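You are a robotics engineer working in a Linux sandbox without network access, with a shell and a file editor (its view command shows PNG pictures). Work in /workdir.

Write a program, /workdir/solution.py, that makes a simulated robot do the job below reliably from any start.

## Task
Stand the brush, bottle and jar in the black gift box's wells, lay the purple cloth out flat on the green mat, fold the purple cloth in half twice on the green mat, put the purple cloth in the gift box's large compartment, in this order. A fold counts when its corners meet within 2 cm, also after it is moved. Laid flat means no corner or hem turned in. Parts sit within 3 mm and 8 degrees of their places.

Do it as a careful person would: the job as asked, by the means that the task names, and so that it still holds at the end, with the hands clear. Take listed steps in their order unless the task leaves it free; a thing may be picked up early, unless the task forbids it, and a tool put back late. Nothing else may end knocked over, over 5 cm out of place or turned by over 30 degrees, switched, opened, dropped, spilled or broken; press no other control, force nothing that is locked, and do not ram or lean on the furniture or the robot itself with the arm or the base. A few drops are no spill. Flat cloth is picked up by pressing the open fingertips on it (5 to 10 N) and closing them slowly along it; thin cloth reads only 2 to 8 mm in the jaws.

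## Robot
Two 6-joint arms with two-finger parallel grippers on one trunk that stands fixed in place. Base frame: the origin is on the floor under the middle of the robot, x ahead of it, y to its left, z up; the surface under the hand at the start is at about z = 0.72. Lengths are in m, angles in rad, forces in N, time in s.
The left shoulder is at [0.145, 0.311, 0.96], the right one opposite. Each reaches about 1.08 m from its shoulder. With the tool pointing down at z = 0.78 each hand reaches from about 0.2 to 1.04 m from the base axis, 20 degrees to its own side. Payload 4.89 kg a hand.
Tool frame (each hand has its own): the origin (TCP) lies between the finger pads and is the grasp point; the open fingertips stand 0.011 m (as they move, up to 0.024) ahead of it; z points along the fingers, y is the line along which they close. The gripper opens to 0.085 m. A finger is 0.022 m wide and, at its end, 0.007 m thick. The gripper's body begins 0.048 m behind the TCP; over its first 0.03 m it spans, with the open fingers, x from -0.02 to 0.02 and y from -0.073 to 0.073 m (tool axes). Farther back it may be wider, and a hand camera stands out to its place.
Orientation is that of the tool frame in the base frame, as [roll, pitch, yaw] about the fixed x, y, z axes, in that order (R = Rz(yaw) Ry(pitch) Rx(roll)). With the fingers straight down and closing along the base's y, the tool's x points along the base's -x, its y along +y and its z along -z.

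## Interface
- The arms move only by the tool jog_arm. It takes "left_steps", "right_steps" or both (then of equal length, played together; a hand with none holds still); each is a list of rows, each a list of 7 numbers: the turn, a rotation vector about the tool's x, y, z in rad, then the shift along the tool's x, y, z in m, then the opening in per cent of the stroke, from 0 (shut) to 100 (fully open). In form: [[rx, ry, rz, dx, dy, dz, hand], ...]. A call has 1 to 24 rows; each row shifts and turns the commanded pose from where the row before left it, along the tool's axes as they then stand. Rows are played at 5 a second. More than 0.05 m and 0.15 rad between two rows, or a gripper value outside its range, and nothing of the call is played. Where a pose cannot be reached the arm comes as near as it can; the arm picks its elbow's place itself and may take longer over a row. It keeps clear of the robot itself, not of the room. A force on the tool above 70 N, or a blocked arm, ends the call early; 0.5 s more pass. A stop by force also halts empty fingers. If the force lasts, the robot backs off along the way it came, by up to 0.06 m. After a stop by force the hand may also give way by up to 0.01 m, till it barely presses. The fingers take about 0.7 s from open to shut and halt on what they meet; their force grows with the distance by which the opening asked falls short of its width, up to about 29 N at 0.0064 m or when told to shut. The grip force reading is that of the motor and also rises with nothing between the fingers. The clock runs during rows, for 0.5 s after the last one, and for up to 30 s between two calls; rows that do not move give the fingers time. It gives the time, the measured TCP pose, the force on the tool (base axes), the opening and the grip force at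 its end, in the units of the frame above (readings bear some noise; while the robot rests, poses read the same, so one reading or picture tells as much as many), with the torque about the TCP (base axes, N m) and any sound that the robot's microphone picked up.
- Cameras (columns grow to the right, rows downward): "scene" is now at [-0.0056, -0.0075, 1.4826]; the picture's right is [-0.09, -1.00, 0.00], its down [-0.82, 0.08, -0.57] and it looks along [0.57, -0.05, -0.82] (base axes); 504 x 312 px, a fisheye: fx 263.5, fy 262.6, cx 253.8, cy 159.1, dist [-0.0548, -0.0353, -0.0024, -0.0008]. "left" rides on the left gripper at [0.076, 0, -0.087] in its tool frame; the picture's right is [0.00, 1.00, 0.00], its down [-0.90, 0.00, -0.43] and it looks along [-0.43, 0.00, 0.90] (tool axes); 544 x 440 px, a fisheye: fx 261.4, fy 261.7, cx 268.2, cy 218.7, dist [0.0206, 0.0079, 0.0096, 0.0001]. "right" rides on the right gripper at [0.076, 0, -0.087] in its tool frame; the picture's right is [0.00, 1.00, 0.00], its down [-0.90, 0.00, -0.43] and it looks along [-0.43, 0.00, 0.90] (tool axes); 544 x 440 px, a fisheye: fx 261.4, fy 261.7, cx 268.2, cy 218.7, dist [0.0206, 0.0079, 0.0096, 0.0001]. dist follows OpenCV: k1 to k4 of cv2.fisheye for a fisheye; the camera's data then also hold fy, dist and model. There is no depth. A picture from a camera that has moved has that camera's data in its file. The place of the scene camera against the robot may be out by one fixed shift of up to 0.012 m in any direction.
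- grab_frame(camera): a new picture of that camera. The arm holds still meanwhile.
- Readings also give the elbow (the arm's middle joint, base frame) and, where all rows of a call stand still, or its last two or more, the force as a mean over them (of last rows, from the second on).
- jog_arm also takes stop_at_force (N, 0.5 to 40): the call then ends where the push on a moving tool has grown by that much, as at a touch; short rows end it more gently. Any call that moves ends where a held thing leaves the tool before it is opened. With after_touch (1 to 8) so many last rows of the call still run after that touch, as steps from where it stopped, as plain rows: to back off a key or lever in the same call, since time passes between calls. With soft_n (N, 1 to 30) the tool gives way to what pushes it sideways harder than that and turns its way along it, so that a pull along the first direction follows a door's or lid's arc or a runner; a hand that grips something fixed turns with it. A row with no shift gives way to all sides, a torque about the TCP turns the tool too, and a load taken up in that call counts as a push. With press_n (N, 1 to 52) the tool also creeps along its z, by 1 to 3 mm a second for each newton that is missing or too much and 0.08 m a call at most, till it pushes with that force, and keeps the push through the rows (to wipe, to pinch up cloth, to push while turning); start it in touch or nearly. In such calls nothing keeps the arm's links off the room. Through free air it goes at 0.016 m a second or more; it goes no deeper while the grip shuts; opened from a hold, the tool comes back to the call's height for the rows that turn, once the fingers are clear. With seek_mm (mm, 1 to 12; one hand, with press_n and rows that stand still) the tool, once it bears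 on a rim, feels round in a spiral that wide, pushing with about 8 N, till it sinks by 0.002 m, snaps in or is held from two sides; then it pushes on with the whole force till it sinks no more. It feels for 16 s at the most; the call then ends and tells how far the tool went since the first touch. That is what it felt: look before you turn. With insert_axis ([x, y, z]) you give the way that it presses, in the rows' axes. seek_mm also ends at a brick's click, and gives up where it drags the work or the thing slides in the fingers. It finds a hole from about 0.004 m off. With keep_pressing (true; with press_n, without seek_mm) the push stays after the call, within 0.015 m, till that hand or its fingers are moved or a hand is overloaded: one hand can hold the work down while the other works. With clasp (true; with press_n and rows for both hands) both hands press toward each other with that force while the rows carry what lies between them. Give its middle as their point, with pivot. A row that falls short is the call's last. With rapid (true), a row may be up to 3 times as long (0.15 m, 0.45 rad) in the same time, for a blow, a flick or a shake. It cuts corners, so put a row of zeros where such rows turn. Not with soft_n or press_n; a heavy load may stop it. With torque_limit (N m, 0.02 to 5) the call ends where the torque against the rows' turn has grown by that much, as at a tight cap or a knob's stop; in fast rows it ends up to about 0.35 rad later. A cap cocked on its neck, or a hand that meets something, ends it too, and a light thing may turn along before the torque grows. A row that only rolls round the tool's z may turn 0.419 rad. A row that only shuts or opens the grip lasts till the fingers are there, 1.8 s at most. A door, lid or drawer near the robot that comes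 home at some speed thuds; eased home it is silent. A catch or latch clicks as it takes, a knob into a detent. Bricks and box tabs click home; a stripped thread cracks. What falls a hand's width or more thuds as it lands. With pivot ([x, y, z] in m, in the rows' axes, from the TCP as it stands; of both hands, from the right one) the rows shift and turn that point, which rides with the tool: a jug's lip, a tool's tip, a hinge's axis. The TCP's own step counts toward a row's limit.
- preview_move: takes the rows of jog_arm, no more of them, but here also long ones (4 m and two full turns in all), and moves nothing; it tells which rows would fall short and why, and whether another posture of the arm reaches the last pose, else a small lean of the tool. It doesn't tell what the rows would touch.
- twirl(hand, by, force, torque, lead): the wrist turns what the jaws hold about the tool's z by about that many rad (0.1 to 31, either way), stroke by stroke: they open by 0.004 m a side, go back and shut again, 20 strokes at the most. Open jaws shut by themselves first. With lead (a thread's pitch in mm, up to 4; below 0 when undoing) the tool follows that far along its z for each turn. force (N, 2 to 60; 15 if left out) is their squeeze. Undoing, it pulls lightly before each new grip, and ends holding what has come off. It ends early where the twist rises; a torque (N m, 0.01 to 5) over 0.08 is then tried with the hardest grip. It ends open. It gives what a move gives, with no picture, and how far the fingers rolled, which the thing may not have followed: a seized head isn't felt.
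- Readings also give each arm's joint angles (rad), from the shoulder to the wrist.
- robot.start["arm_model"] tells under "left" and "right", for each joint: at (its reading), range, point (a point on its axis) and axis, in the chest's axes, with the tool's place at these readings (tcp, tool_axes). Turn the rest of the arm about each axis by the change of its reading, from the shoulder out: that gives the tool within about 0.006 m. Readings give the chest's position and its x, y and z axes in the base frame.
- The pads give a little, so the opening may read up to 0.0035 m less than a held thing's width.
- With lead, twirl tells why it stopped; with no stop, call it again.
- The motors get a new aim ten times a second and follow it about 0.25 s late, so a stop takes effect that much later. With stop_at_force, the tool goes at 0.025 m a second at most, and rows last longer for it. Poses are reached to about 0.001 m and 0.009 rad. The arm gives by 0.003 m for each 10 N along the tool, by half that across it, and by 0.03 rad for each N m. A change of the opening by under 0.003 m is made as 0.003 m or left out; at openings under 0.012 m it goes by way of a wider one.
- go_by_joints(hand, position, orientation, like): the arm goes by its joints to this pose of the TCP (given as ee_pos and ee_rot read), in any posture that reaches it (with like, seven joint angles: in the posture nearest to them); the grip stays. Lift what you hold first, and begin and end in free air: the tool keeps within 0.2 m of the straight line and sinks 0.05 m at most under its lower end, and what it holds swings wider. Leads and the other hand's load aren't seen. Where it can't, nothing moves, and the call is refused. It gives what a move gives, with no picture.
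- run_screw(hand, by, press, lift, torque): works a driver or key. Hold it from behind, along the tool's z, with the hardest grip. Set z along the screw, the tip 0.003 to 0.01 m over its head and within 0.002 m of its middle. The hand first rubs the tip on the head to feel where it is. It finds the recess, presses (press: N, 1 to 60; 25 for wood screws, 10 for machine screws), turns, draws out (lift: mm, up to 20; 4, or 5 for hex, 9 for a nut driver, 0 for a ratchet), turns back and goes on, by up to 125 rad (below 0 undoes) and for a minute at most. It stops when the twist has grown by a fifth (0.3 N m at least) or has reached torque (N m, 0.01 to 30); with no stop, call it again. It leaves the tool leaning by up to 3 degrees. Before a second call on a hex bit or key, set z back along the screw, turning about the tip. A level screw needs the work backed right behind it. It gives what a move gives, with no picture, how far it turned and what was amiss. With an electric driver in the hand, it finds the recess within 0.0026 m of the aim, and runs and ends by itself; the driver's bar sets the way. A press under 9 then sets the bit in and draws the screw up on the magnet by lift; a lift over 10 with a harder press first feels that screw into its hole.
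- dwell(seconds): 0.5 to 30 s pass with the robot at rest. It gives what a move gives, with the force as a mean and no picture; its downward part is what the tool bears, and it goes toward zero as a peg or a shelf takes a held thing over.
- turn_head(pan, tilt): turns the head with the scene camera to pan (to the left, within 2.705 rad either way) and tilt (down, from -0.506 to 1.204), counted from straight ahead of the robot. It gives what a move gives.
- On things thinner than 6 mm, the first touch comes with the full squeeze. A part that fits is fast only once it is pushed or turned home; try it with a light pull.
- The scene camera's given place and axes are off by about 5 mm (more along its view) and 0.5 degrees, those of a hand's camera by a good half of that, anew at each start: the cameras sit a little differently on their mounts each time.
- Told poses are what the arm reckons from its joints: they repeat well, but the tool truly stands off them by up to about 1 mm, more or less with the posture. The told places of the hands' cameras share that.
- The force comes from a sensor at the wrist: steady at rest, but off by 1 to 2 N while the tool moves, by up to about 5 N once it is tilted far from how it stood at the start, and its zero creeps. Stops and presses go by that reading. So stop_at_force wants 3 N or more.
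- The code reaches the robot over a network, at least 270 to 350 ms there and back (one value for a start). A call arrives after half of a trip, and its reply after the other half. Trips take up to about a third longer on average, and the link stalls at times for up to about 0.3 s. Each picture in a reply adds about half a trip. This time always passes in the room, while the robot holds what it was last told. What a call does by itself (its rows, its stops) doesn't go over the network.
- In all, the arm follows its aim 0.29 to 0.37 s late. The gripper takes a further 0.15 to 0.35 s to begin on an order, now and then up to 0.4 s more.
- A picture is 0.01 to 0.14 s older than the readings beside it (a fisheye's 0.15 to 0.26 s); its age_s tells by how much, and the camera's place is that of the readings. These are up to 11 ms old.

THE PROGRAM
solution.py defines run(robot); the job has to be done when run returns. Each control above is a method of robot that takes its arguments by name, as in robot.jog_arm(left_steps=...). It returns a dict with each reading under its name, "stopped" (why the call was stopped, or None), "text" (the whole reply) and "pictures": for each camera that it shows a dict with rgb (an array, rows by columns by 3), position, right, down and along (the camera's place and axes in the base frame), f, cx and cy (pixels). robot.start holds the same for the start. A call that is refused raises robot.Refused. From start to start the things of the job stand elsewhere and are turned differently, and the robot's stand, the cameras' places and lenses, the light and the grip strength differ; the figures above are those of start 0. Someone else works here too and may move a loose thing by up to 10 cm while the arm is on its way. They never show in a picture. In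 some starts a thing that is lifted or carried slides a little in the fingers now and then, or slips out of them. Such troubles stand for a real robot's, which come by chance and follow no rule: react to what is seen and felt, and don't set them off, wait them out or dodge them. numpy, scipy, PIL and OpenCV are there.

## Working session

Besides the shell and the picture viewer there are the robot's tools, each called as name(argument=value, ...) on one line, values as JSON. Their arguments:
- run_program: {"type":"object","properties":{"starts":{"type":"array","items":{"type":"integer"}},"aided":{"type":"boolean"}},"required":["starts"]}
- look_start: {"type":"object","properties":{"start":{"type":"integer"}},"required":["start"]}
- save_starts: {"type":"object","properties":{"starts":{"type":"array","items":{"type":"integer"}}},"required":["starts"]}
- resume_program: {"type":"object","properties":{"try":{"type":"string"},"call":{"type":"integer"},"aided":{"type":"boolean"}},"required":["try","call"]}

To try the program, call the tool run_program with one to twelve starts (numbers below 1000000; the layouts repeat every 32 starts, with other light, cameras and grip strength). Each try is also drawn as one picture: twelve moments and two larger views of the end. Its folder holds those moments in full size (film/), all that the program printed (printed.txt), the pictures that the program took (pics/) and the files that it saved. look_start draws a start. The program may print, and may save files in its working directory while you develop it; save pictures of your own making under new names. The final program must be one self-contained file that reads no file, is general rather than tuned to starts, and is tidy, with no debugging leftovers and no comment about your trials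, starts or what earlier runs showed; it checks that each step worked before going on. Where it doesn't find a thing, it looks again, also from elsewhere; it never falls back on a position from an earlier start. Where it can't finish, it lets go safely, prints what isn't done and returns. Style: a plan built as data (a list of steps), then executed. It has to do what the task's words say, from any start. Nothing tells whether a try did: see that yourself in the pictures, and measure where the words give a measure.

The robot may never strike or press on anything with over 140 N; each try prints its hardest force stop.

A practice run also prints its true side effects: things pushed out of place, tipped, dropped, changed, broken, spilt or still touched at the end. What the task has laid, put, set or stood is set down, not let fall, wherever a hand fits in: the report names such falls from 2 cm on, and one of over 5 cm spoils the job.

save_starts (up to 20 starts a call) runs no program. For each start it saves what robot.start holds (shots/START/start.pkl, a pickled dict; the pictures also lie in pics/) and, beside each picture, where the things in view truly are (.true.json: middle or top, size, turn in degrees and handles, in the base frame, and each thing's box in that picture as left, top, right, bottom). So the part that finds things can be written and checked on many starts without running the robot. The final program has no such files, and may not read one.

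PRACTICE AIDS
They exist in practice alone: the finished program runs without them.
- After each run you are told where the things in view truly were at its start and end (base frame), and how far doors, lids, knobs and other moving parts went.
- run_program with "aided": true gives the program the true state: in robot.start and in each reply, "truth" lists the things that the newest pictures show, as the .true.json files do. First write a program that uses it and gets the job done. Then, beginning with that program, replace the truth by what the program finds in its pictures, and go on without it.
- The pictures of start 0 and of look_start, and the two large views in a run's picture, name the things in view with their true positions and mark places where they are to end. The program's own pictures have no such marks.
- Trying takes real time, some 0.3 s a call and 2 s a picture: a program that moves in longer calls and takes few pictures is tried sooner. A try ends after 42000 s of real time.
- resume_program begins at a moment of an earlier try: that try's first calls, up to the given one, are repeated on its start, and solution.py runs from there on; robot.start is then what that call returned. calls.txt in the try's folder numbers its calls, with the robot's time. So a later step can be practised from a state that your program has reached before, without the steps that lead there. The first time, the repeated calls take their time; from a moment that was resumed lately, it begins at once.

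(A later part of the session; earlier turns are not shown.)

```bash
cd /workdir; ls; ls dev; cat dev/mk.sh; wc -l dev/*.py
```

```text
__pycache__
dev
dev018
dev019
dev020
dev021
dev022
dev023
dev024
dev025
pics
runs
shots
solution.py
start0
t
v
aid.py
arms.py
base.py
cloth.py
core.py
dbg.py
e1.py
e10.py
e11.py
e12.py
e13.py
e14.py
e15.py
e16.py
e17.py
e18.py
e19.py
e2.py
e20.py
e3.py
e4.py
e5.py
e6.py
e7.py
e8.py
e9.py
fold.py
grid.py
mk.sh
mont.py
off.py
old13_cloth.py
old13_fold.py
old13_pinch.py
old16
old_cloth.py
old_core.py
old_pinch.py
old_sheet.py
parts.py
pinch.py
plan.py
room.py
sheet.py
sol_013.py
things.py
#!/bin/sh
cd /workdir && cat dev/core.py dev/dbg.py dev/things.py dev/sheet.py dev/arms.py dev/room.py dev/parts.py dev/pinch.py dev/cloth.py dev/fold.py dev/plan.py dev/$1.py > solution.py && python -m pyflakes solution.py 2>/dev/null | head; python -c "import ast;ast.parse(open('/workdir/solution.py').read())"
    12 dev/aid.py
   239 dev/arms.py
   141 dev/base.py
   352 dev/cloth.py
   201 dev/core.py
   106 dev/dbg.py
    30 dev/e1.py
    34 dev/e10.py
    43 dev/e11.py
    47 dev/e12.py
    16 dev/e13.py
    47 dev/e14.py
    61 dev/e15.py
    24 dev/e16.py
    33 dev/e17.py
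    25 dev/e18.py
    25 dev/e19.py
    23 dev/e2.py
    25 dev/e20.py
    51 dev/e3.py
   123 dev/e4.py
   118 dev/e5.py
   275 dev/e6.py
    37 dev/e7.py
    16 dev/e8.py
    23 dev/e9.py
   266 dev/fold.py
    19 dev/grid.py
    16 dev/mont.py
    33 dev/off.py
   207 dev/old13_cloth.py
    99 dev/old13_fold.py
   180 dev/old13_pinch.py
   308 dev/old_cloth.py
   257 dev/old_core.py
   154 dev/old_pinch.py
    78 dev/old_sheet.py
   270 dev/parts.py
   278 dev/pinch.py
    59 dev/plan.py
   236 dev/room.py
   137 dev/sheet.py
  1743 dev/sol_013.py
   285 dev/things.py
  6752 total
```

```bash
cd /workdir; cat dev/core.py; cat dev/dbg.py; cat dev/arms.py
```

```text
import contextlib
import copy
import functools
import itertools
from collections import namedtuple

import cv2
import numpy as np
from scipy import ndimage, optimize
from scipy.spatial.transform import Rotation

HANDS = ("left", "right")
OTHER = {"left": "right", "right": "left"}
TABLE = 0.72
UP = np.array([0.0, 0.0, 1.0])


class Trouble(Exception):
    """A step did not work out and has to be taken up again."""


# ---------------------------------------------------------------- geometry

def unit(v):
    v = np.asarray(v, float)
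    return v / (np.linalg.norm(v) + 1e-12)


def length(v):
    return float(np.linalg.norm(v))


def wrap(angle, period=2 * np.pi):
    return (angle + period / 2) % period - period / 2


def heading(angle):
    return np.array([np.cos(angle), np.sin(angle)])


def bearing(v):
    return float(np.arctan2(v[1], v[0]))


def leftward(v):
    return np.array([-v[1], v[0]])


def turned(vector):
    return Rotation.from_rotvec(vector).as_matrix()


def at_height(xy, z):
    xy = np.asarray(xy, float)
    return np.concatenate([xy, np.full(xy.shape[:-1] + (1,), z)], -1)


class Frame:
    """A place with three axes."""

    def __init__(self, place, axes):
        self.place, self.axes = np.asarray(place, float), np.asarray(axes, float)

    def __call__(self, points):
        return np.asarray(points, float) @ self.axes.T + self.place

    def __mul__(self, other):
        return Frame(self(other.place), self.axes @ other.axes)

    def inverse(self):
        return Frame(-self.place @ self.axes, self.axes.T)

    def nudged(self, change):
        """Shifted by the first three numbers and turned by the last three, in the base's axes."""
        return Frame(self.place + change[:3], turned(change[3:]) @ self.axes)

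    def tilt(self):
        return float(np.arccos(np.clip(self.axes[2, 2], -1, 1)))


def pose(xy, z, yaw=0.0, lean=(0.0, 0.0)):
    """A hand's pose: its place, the way its camera faces, and the way its fingers lean off plumb."""
    return np.array([xy[0], xy[1], z, yaw, lean[0], lean[1]], float)


def shifted(q, xy=(0.0, 0.0), z=0.0, yaw=0.0):
    return q + pose(xy, z, yaw)


def frame_of(q):
    return Frame(q[:3], turned([q[5], -q[4], 0.0]) @ turned(UP * q[3]) @ np.diag([-1.0, 1.0, -1.0]))


def pose_of(frame):
    along = frame.axes[:, 2]
    lean = unit(along[:2]) * np.arccos(np.clip(-along[2], -1, 1))
    plumb = turned([-lean[1], lean[0], 0.0]) @ frame.axes
    return pose(frame.place, frame.place[2], bearing(-plumb[:2, 0]), lean)


def refine(misfit, start, steps, rounds, scale=np.inf):
    """Gauss-Newton on misfit(x), which counts less and less beyond `scale`."""
    x = np.array(start, float)
    for _ in range(rounds):
        now = misfit(x)
        slopes = np.stack([misfit(x + step) - now for step in np.diag(steps)], 1)
        weights = 1 / np.sqrt(1 + (now / scale) ** 2)
        change = np.linalg.lstsq(slopes * weights[:, None], -now * weights, rcond=1e-4)[0]
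        x += change / max(1.0, np.abs(change).max() / 12) * steps
        if np.abs(change).max() < 0.1:
            break
    return x


# ---------------------------------------------------------------- cameras

class View:
    """One fisheye picture with its camera's place."""

    WIDEST = 1.35            # the angle off its axis up to which the lens is described
    tinge = (0.0, 0.0)  # dbg

    def __init__(self, picture, opening, tinge):
        self.rgb = np.ascontiguousarray(picture["rgb"])
        self.place = np.array(picture["position"], float)
        self.axes = np.array([picture["right"], picture["down"], picture["along"]], float).T
        self.focal = np.array([picture["f"], picture.get("fy", picture["f"])], float)
        self.middle = np.array([picture["cx"], picture["cy"]], float)
        self.dist = np.array(picture.get("dist", np.zeros(4)), float)
        self.opening, self.tinge = opening, tinge

    def remounted(self, error):
        """The same view from a camera that sits off by `error` (shift and turn in its own axes)."""
        view = copy.copy(self)
        view.place, view.axes = self.place + self.axes @ error[:3], self.axes @ turned(error[3:])
        return view

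    def _bend(self, t):
        k, s = self.dist, t * t
        return t * (1 + s * (k[0] + s * (k[1] + s * (k[2] + s * k[3]))))

    def project(self, points):
        q = (np.asarray(points, float) - self.place) @ self.axes
        r = np.hypot(q[..., 0], q[..., 1]) + 1e-12
        t = np.minimum(np.arctan2(r, q[..., 2]), self.WIDEST)
        return q[..., :2] * (self._bend(t) / r)[..., None] * self.focal + self.middle

    def cast(self, points, z):
        """Where the points appear on the level z."""
        rays = np.asarray(points, float) - self.place
        return (self.place + rays * ((z - self.place[2]) / np.minimum(rays[..., 2:], -1e-3)))[..., :2]

    def sample(self, image, points):
        px = self.project(points).astype(np.float32)
        return cv2.remap(image, px[..., 0], px[..., 1], cv2.INTER_LINEAR)

    def tints(self):
        """The logarithms of red over green, of blue over green, and of the brightness."""
        red, green, blue = np.log(cv2.GaussianBlur(self.rgb.astype(np.float32), (0, 0), 0.7) + 6).transpose(2, 0, 1)
        return red - green - self.tinge[0], blue - green - self.tinge[1], (red + green + blue) / 3

    def shows(self, points):
        """Which of the points lie in the picture, and not behind the camera's own gripper."""
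        rows, columns = self.rgb.shape[:2]
        px = self.project(points)
        across, down = np.moveaxis((px - self.middle) / self.focal, -1, 0)
        seen = (px > 1).all(-1) & (px < (columns - 2, rows - 2)).all(-1) & (np.hypot(across, down) < 1.03)
        if self.opening is not None:
            across, gap = np.abs(across), self.opening / 0.27
            seen &= (down < 0.05 + 0.7 * self.opening) | (across < gap - 0.02) & (down < 0.52) \
                | (across > gap + 0.14 + 1.2 * np.maximum(down - 0.1, 0)) & (down < 0.3)
        return seen


class Chart:
    """A square grid on a level; its columns run along x, its rows along y."""

    def __init__(self, centre, half, cell, z=TABLE):
        self.cell, self.z = cell, z
        self.size = int(round(2 * half / cell))
        self.origin = np.asarray(centre[:2], float) - half
        self.points = at_height(self.place(np.stack(np.meshgrid(*[np.arange(self.size)] * 2), -1)), z)

    def place(self, cells):
        return self.origin + np.asarray(cells, float) * self.cell

    def cells(self, xy):
        return (np.asarray(xy, float) - self.origin) / self.cell

    def patches(self, mask):
        """The outlines of the mask's patches with their areas, largest first."""
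        outlines = cv2.findContours(mask.astype(np.uint8), cv2.RETR_EXTERNAL, cv2.CHAIN_APPROX_NONE)[0]
        found = [(self.place(outline[:, 0]), cv2.contourArea(outline) * self.cell ** 2) for outline in outlines]
        return sorted(found, key=lambda patch: -patch[1])


def rectangle_round(points):
    """The corners of the least rectangle round the points, anticlockwise."""
    corners = cv2.boxPoints(cv2.minAreaRect((points * 1000).astype(np.float32))).astype(float) / 1000
    return corners if leftward(corners[1] - corners[0]) @ (corners[2] - corners[1]) > 0 else corners[::-1]


import time, os, pickle, traceback
class _Dbg:
    def __init__(self):
        self.f = open('log.txt', 'w'); self.n = 0; self.arms = None; self.truth = {}; self.t0 = time.time(); self.views = 0
        os.makedirs('d', exist_ok=True)
    def now(self):
        return self.arms.readings['t'] if self.arms else 0
    def log(self, *a):
        with np.printoptions(precision=4, suppress=True, linewidth=200):
            print('%6.1f' % self.now(), *a, file=self.f, flush=True)
    def note(self, r):
        for t in r.get('truth') or []:
            self.truth[t['name']] = t
    def saw(self, arms, cam, view):
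        self.arms = arms; self.note(arms.readings); self.views += 1
        view.id = self.views; view.cam = cam; self.last = view
        pickle.dump(dict(view={k: v for k, v in view.__dict__.items()}, truth=dict(self.truth), readings={k: v for k, v in arms.readings.items() if k not in ('pictures', 'truth', 'text', 'arm_model')}), open('d/v%03d.pkl' % self.views, 'wb'))
    def corners(self):
        t = self.truth.get('purple cloth')
        return None if t is None else np.array(t['own_corners'])
    def cloth(self, tag):
        t = self.truth.get('purple cloth')
        if t:
            c = np.array(t['own_corners'])
            self.log(tag, 'TRUE open', t['lies_open'], 'top', t['top_z'], 'sides', np.linalg.norm(c - np.roll(c, -1, 0), axis=1).round(3), t['own_corners'], {k: v for k, v in t.items() if k not in ('name','centre','corners','own_corners','lies_open','top_z','box')})
    def pic(self, tag, view, centre, half=0.27, marks=(), outline=None, z=0.722, size=360):
        ch = Chart(centre, half, 2 * half / size, z)
        im = view.sample(view.rgb, ch.points).copy()
        P = lambda p: tuple(int(round(x)) for x in ch.cells(p[:2]))
        if outline is not None:
            for p in outline[::3]: cv2.circle(im, P(p), 0, (255, 255, 255), -1)
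        c = self.corners()
        if c is not None:
            for p in c: cv2.circle(im, P(p), 4, (255, 255, 0), 1)
        for p in marks: cv2.drawMarker(im, P(p), (255, 0, 0), cv2.MARKER_CROSS, 9, 1)
        im = np.ascontiguousarray(im.transpose(1, 0, 2)[::-1, ::-1])
        self.save(tag, im)
    def save(self, tag, im):
        self.n += 1
        cv2.imwrite('d/%03d_%s.png' % (self.n, tag), im[..., ::-1])
    NAMES = {'brush': 'velvet brush', 'bottle': 'cleaner bottle', 'jar': 'stylus gel jar'}
    def box(self, box, share):
        t = self.truth.get('black gift box')
        self.log('box', round(share, 2), t and ((box.place - t['centre'] + UP * 0.015) * 1000).round(1), t and round(np.degrees(wrap(bearing(box.axes[:, 0]) - np.radians(t['yaw']))), 1), 'tilt', round(np.degrees(box.tilt()), 1))
    def part(self, tag, part, frame, overlap):
        t = self.truth.get(self.NAMES[part.name])
        self.log(tag, part.name, round(overlap, 2), frame and t and ((frame(UP * part.height / 2) - t['centre']) * 1000).round(1), frame and round(np.degrees(frame.tilt())), t and t['tilt'])
    def inhand(self, tag, fitter, part, hand, held):
        v = fitter.arms.look(hand); t = self.truth.get(self.NAMES[part.name]); tool = fitter.arms.frame(hand)
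        want = tool * held.inverse(); f, o = part_closely(part, [v], want, (3, 1.5, 0.8)); m = UP * part.height / 2
        self.log('  inhand', tag, 'v', v.id, 'true', t and ((t['centre'] - want(m)) @ tool.axes * 1000).round(1), t and t['tilt'], 'seen', ((f(m) - want(m)) @ tool.axes * 1000).round(1), round(o, 2), 'open', fitter.arms.opening(hand))
        self.save(tag + part.name, v.rgb[100:380, 130:410])
    def seat(self, part):
        t, b = self.truth.get(self.NAMES[part.name]), self.truth.get('black gift box')
        if t and b:
            self.log('  TRUE seat', part.name, ((np.array(t['centre']) - b['centre'] + UP * (0.015 - part.height / 2)) @ turned(UP * np.radians(b['yaw'])) * 1000).round(1), 'tilt', t['tilt'], 'box', b['centre'], b['yaw'])
    def state(self, tag, room, outline=None, half=0.22, marks=()):
        """true corners in the table's frame (out, to_box, height), mm"""
        t = self.truth.get('purple cloth')
        if t:
            c = np.array(t['own_corners']); r = np.c_[(c[:, :2] - room.mat) @ room.out, (c[:, :2] - room.mat) @ room.to_box, c[:, 2] - TABLE]
            self.log(tag, 'v', self.views, 'open', t['lies_open'], 'top', round((t['top_z'] - TABLE) * 1000), 'sides', (np.linalg.norm(c - np.roll(c, -1, 0), axis=1) * 1000).round().astype(int), 'dg', (np.linalg.norm(c[:2] - c[2:], axis=1) * 1000).round().astype(int), (r * 1000).round().astype(int).tolist())
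        if outline is not None:
            self.log('     seen', round(outline.share, 2), (outline.sides * 1000).round().astype(int), 'gaps', (outline.gaps * 1000).round().astype(int), (outline.faults * 1000).round().astype(int), 'flaw', round(outline.flaw() * 1000, 1))
            self.pic(tag, self.last, outline.centre, half, marks, None)
    def heights(self, outline, heights):
        c = self.corners()
        if c is None: return
        c = c[[np.linalg.norm(c[:, :2] - p, axis=1).argmin() for p in outline.corners]]
        self.log('     heights v', self.views, (heights * 1000).round(), 'true', ((c[:, 2] - TABLE) * 1000).round(), 'gaps', (outline.gaps * 1000).round(), 'true', (((outline.corners - c[:, :2]) * outline.outward).sum(1) * 1000).round())
    def held(self, tag, arms, hands, way, pic=False):
        """true corners against the fingertips (along way, leftward, up), mm"""
        self.truth.pop('purple cloth', None); v = arms.look(hands[0])
        if self.corners() is None: arms.look('scene')
        c = self.corners()
        if c is None: return
        for h in hands:
            d = c - arms.frame(h)(UP * 0.024); near = np.argsort(np.linalg.norm(d, axis=1))[:2 if len(hands) == 2 else 4]
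            self.log('    ', tag, h, 'opening', arms.opening(h), (np.c_[d[near, :2] @ way, d[near, :2] @ leftward(way), d[near, 2]] * 1000).round().astype(int).tolist())
        if pic: self.save(tag, v.rgb[60:400, 100:440])
    def rel(self, tag, arms, hands, way, pic=False):
        """all true corners against the middle of the fingertips (along way, leftward, up), mm"""
        self.truth.pop('purple cloth', None); v = arms.look(hands[0])
        if self.corners() is None: arms.look('scene')
        c = self.corners()
        if c is None: return
        d = c - np.mean([arms.frame(h)(UP * 0.024) for h in hands], 0)
        self.log('    ', tag, 'v', v.id, [arms.opening(h) for h in hands], (np.c_[d[:, :2] @ way, d[:, :2] @ leftward(way), d[:, 2]] * 1000).round().astype(int).tolist())
        if pic: self.save(tag, v.rgb[20:420, 40:504])
    first = 0.0; packet = False
    def closeup(self, tag, hands, xy, height):
        hands.watch(hands.room.handiest(xy), xy, height, (-1.3, 1.3)); self.log('     closeup', tag, 'v', self.views)
    def folded(self, times, way):
        c = self.corners()
        if c is None: return 0.0
        R = np.c_[way, leftward(way)]
        if times == 1:
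            pairs = min(([(0, 1), (3, 2)], [(0, 3), (1, 2)]), key=lambda ps: sum(length(c[a] - c[b]) for a, b in ps))
            self.log('FOLDED1', [(round(length(c[a] - c[b]) * 1000), (np.append((c[a] - c[b])[:2] @ R, (c[a] - c[b])[2]) * 1000).round().astype(int).tolist()) for a, b in pairs])
            return max(length(c[a] - c[b]) for a, b in pairs)
        else:
            self.log('FOLDED2', round(np.linalg.norm(c[:, None] - c, axis=2).max() * 1000), (np.c_[(c - c.mean(0))[:, :2] @ R, c[:, 2] - TABLE] * 1000).round().astype(int).tolist())
DBG = _Dbg()
START = int(os.getcwd().split('start')[-1]) if 'start' in os.getcwd() else 0


# ---------------------------------------------------------------- the arms

STROKE = 0.085


def fingertip(opening):
    """How far the fingertips stand ahead of the TCP."""
    return 0.024 - 0.013 * (max(opening - 0.01, 0) / 0.075) ** 2


def gripper_blocks(opening):
    """The gripper with its camera as blocks (low and high corner) in the tool's frame, for y >= 0."""
    tip, gap = fingertip(opening), opening / 2
    return np.array([[(-0.011, gap, tip - 0.038), (0.011, gap + 0.0075, tip)],
                     [(-0.014, gap, tip - 0.045), (0.014, gap + 0.016, tip - 0.026)],
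                     [(-0.02, gap, -0.048), (0.02, gap + 0.031, tip - 0.045)],
                     [(-0.02, 0, -0.078), (0.02, max(gap + 0.031, 0.06), -0.048)],
                     [(-0.042, 0, -0.3), (0.042, 0.046, -0.078)],
                     [(0.04, 0, -0.13), (0.1, 0.025, -0.078)]])


def clearance(q, opening, points):
    """How far a gripper at q keeps from the points, and (but for its fingertips) from the table."""
    blocks, tool = gripper_blocks(opening), frame_of(q)
    middles, halves = blocks.mean(1), (blocks[:, 1] - blocks[:, 0]) / 2
    upward = tool.axes[2] * (1, np.sign(-tool.axes[2, 1]), 1)
    above = (q[2] + middles @ upward - halves @ np.abs(upward))[1:].min() - TABLE
    local = tool.inverse()(points)
    local[:, 1] = np.abs(local[:, 1])
    outside = np.abs(local[:, None] - middles) - halves
    apart = np.linalg.norm(np.maximum(outside, 0), axis=2) + np.minimum(outside.max(2), 0)
    return min(above - 0.01, apart.min(initial=1.0))


class Slip(Trouble):
    """What a hand held has left it."""


class Stuck(Trouble):
    """An arm cannot go where it was to."""


class Arms:
    """Both arms, moved through poses in the base frame."""

    UPPER_ARM, FOREARM = 0.425, 0.3922
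    REACH = 0.800            # shoulder to first wrist joint, a little short of a straight elbow
    FOLDED = 0.195           # the same with the elbow bent as far as it goes
    WRIST_SIDE, WRIST_OUT, WRIST_BACK = 0.1333, 0.0997, 0.242
    ROLL = 2.9

    def __init__(self, robot):
        self.robot = robot
        self.readings = dict(robot.start)
        self.grip = {hand: STROKE for hand in HANDS}
        self.mount = {camera: np.zeros(6) for camera in HANDS + ("scene",)}
        self.tinge = dict.fromkeys(self.mount, (0.0, 0.0))
        chest = np.array(robot.start["chest position"])
        self.shoulder = {hand: chest + robot.start["arm_model"][hand]["point"][0] for hand in HANDS}

    def call(self, control, **arguments):
        try:
            reply = getattr(self.robot, control)(**arguments)
        except self.robot.Refused as refusal:
            raise Trouble(f"{control} was refused: {refusal}") from None
        self.readings.update(reply)
        DBG.note(reply)  # dbg
        return reply

    def look(self, camera):
        picture = self.call("grab_frame", camera=camera)["pictures"][camera]
        view = View(picture, self.opening(camera) if camera in HANDS else None, self.tinge[camera]).remounted(self.mount[camera])
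        DBG.saw(self, camera, view)  # dbg
        return view

    def place(self, hand):
        return np.array(self.readings[hand + "_ee_pos"], float)

    def frame(self, hand):
        return Frame(self.place(hand), Rotation.from_euler("xyz", self.readings[hand + "_ee_rot"]).as_matrix())

    def opening(self, hand):
        return self.readings[hand + "_opening"]

    def squeeze(self, hand):
        return self.readings[hand + "_grasp_force"]

    def pose(self, hand):
        q = pose_of(self.frame(hand))
        roll = self.readings[hand + "_joint angles"][6] * (1 if hand == "left" else -1)
        about = self.posture(hand, q)[0] + roll
        q[3] = about + wrap(q[3] - about)
        return q

    def posture(self, hand, q):
        """The way the arm points with the hand at q, and how far out and up its forearm ends."""
        along = frame_of(q).axes[:, 2]
        wrist = q[:3] - self.WRIST_BACK * along - self.shoulder[hand]
        side = self.WRIST_SIDE * (1 if hand == "left" else -1)
        azimuth = bearing(wrist) + np.arcsin(np.clip(side / length(wrist[:2]), -1, 1))
        joint = wrist - self.WRIST_OUT * unit(np.cross(along, at_height(leftward(heading(azimuth)), 0)))
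        return azimuth, np.array([joint[:2] @ heading(azimuth), joint[2]])

    def stretch(self, hand, q):
        """By how much q is too far for the arm."""
        return length(self.posture(hand, q)[1]) - self.REACH

    def cramp(self, hand, q):
        """By how much q is too near for the arm."""
        return self.FOLDED - length(self.posture(hand, q)[1])

    def links(self, hand, q):
        """Points along the arm, from the shoulder to the wrist, with the hand at q."""
        azimuth, end = self.posture(hand, q)
        span = length(end)
        rise = np.arccos(np.clip((self.UPPER_ARM ** 2 + span ** 2 - self.FOREARM ** 2) / (2 * self.UPPER_ARM * span), -1, 1))
        in_plane = np.linspace(self.UPPER_ARM * heading(bearing(end) + rise), end, 6)
        points = self.shoulder[hand] + in_plane @ np.array([at_height(heading(azimuth), 0), UP])
        aside = at_height(leftward(heading(azimuth)), 0) * self.WRIST_SIDE * (-1 if hand == "left" else 1)
        upper_arm = np.linspace(self.shoulder[hand], points[0], 4) + aside
        return np.vstack([upper_arm, points, points[-1] + aside / 2, points[-1] + aside, frame_of(q)(-UP * self.WRIST_BACK)])

    def clear_of(self, hand, q, opening, points):
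        """How far the gripper and the arm keep from the points, with the hand at q."""
        free = clearance(q, opening, points)
        if length(q[4:]) > 0.4:
            free = min(free, np.linalg.norm(self.links(hand, q)[7:, None] - points, axis=2).min() - 0.075)
        return free

    def apart(self, poses):
        """How much room is left between the two arms with the hands at these poses."""
        gripper = np.array([(0, 0, 0), (0, 0.04, -0.06), (0, -0.04, -0.06), (0.08, 0, -0.1), (0, 0, -0.16)])
        radii = np.append(np.full(13, 0.065), [0.03, 0.04, 0.04, 0.04, 0.055])
        first, second = (np.vstack([self.links(hand, q), frame_of(q)(gripper)]) for hand, q in poses.items())
        return (np.linalg.norm(first[:, None] - second, axis=2) - radii[:, None] - radii).min()

    def azimuth(self, hand, xy):
        return self.posture(hand, pose(xy, TABLE))[0]

    def unwound(self, hand, q, period=2 * np.pi):
        """Of the poses that do the same as q, the one that turns the wrist least."""
        ahead = self.posture(hand, q)[0]
        return shifted(q, yaw=ahead + wrap(q[3] - ahead, period) - q[3])

    def twist(self, hand, q):
        return abs(q[3] - self.posture(hand, q)[0])

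    def leaned(self, hand, q, way=None, most=1.2):
        """q, leaning further (outward, or along `way`) just enough to be reached; None if that fails."""
        way = unit(q[:2] - self.shoulder[hand][:2]) if way is None else way

        def excess(lean):
            return self.stretch(hand, q + pose((0, 0), 0, 0, way * lean))
        if excess(0.0) <= 0:
            return q
        if excess(most) > 0:
            return None
        return q + pose((0, 0), 0, 0, way * optimize.brentq(excess, 0.0, most, xtol=1e-3))

    def drawn_in(self, hand, q):
        """q, drawn toward the shoulder as far as the arm needs to reach it."""
        inward = unit(self.shoulder[hand][:2] - q[:2])
        return next((near for near in (shifted(q, inward * by) for by in np.arange(0, 0.3, 0.01)) if self.stretch(hand, near) <= 0), q)

    def within_reach(self, hand, q):
        """The nearest pose to q that the arm reaches: leaning outward, and drawn in if that is too little."""
        inward = unit(self.shoulder[hand][:2] - q[:2])
        q = q + pose((0, 0), 0, 0, inward * np.clip(self.cramp(hand, q) / self.WRIST_BACK, 0, 0.5))
        most = max(np.interp(q[2] - TABLE, (0.1, 0.18), (0.9, 1.2)) - length(q[4:]), 0.01)
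        for step in range(150):
            reached = self.leaned(hand, shifted(q, inward * 0.004 * step), most=most)
            if reached is not None:
                ahead = self.posture(hand, reached)[0]
                return shifted(reached, yaw=np.clip(q[3], ahead - self.ROLL, ahead + self.ROLL) - q[3])
        return q

    def play(self, paths, **options):
        """Play one (pose, opening) a row for each hand named; returns why it stopped, or None."""
        rows = {hand: [] for hand in paths}
        for hand, path in paths.items():
            before = self.frame(hand)
            for q, opening in path:
                step = before.inverse() * frame_of(q)
                rows[hand].append([*Rotation.from_matrix(step.axes).as_rotvec(), *step.place, 100 * opening / STROKE])
                before = frame_of(q)
        count = len(next(iter(rows.values())))
        for first in range(0, count, 24):
            reply = self.call("jog_arm", **{hand + "_steps": rows[hand][first:first + 24] for hand in rows}, **options)
            for hand in rows:
                self.grip[hand] = paths[hand][min(first + 24, count) - 1][1]
            if reply.get("stopped"):
                "as much as was asked" in reply["stopped"] or DBG.log("stopped", reply["stopped"][:130])  # dbg
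                return reply["stopped"]
        return None

    def paths(self, routes, step=0.045):
        """Each hand's poses, row by row and in step with the other, from where it is through its route."""
        def steps(first, last):
            jumps = last - first
            count = max(np.linalg.norm(jumps[:, :3], axis=1).max() / step, np.linalg.norm(jumps[:, 3:], axis=1).max() / 0.13)
            return np.linspace(first, last, max(int(np.ceil(count - 0.01)), 1) + 1)[1:]

        rows = [np.array([self.pose(hand) for hand in routes])]
        for leg in range(max(len(route) for route in routes.values())):
            for row in steps(rows[-1], np.array([route[min(leg, len(route) - 1)] for route in routes.values()])):
                rows += list(steps(rows[-1], np.array([self.within_reach(hand, q) for hand, q in zip(routes, row)])))
        return dict(zip(routes, map(list, np.swapaxes(rows, 0, 1))))

    def least_gap(self, routes):
        """How near these routes bring the arms to each other, where that is nearer than they are."""
        still, paths = {hand: self.pose(hand) for hand in HANDS}, self.paths(routes)
        gaps = np.array([self.apart({**still, **dict(zip(paths, row))}) for row in zip(*paths.values())])
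        return gaps[gaps < gaps[0] - 0.01].min(initial=np.inf)

    def move(self, routes, grips=None, step=0.045, rest=0, **options):
        """Take each hand named through its list of poses; returns why it stopped, or None."""
        grips, paths = {**self.grip, **(grips or {})}, self.paths(routes, step)
        if self.least_gap(routes) < -0.025:
            raise Stuck("the arms would get in each other's way")
        paths = {hand: path[1:] + [path[-1]] * rest for hand, path in paths.items()}
        stopped = self.play({hand: [(q, grips[hand]) for q in path] for hand, path in paths.items()}, **options)
        if stopped and "left the tool" in stopped:
            raise Slip("it slipped from the fingers")
        shortfall = max(length(self.place(hand) - paths[hand][-1][:3]) for hand in paths)
        if shortfall > 0.006 and not stopped: DBG.log("SHORT", {h: (np.round(self.pose(h), 3), np.round(paths[h][-1], 3)) for h in paths}, self.readings["text"][:200])  # dbg
        if shortfall > 0.02 and "stop_at_force" not in options:
            raise Stuck("an arm was held up on its way")
        return stopped

    def go(self, hand, *route, grip=None, **options):
        return self.move({hand: route}, None if grip is None else {hand: grip}, **options)

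    def set_grips(self, grips, rows=2):
        return self.play({hand: [(self.pose(hand), grip)] * rows for hand, grip in grips.items()})

    def raised(self, hand, z):
        """The hand's pose, lifted to z if it is lower."""
        return shifted(self.pose(hand), z=max(0.0, z - self.place(hand)[2]))
```

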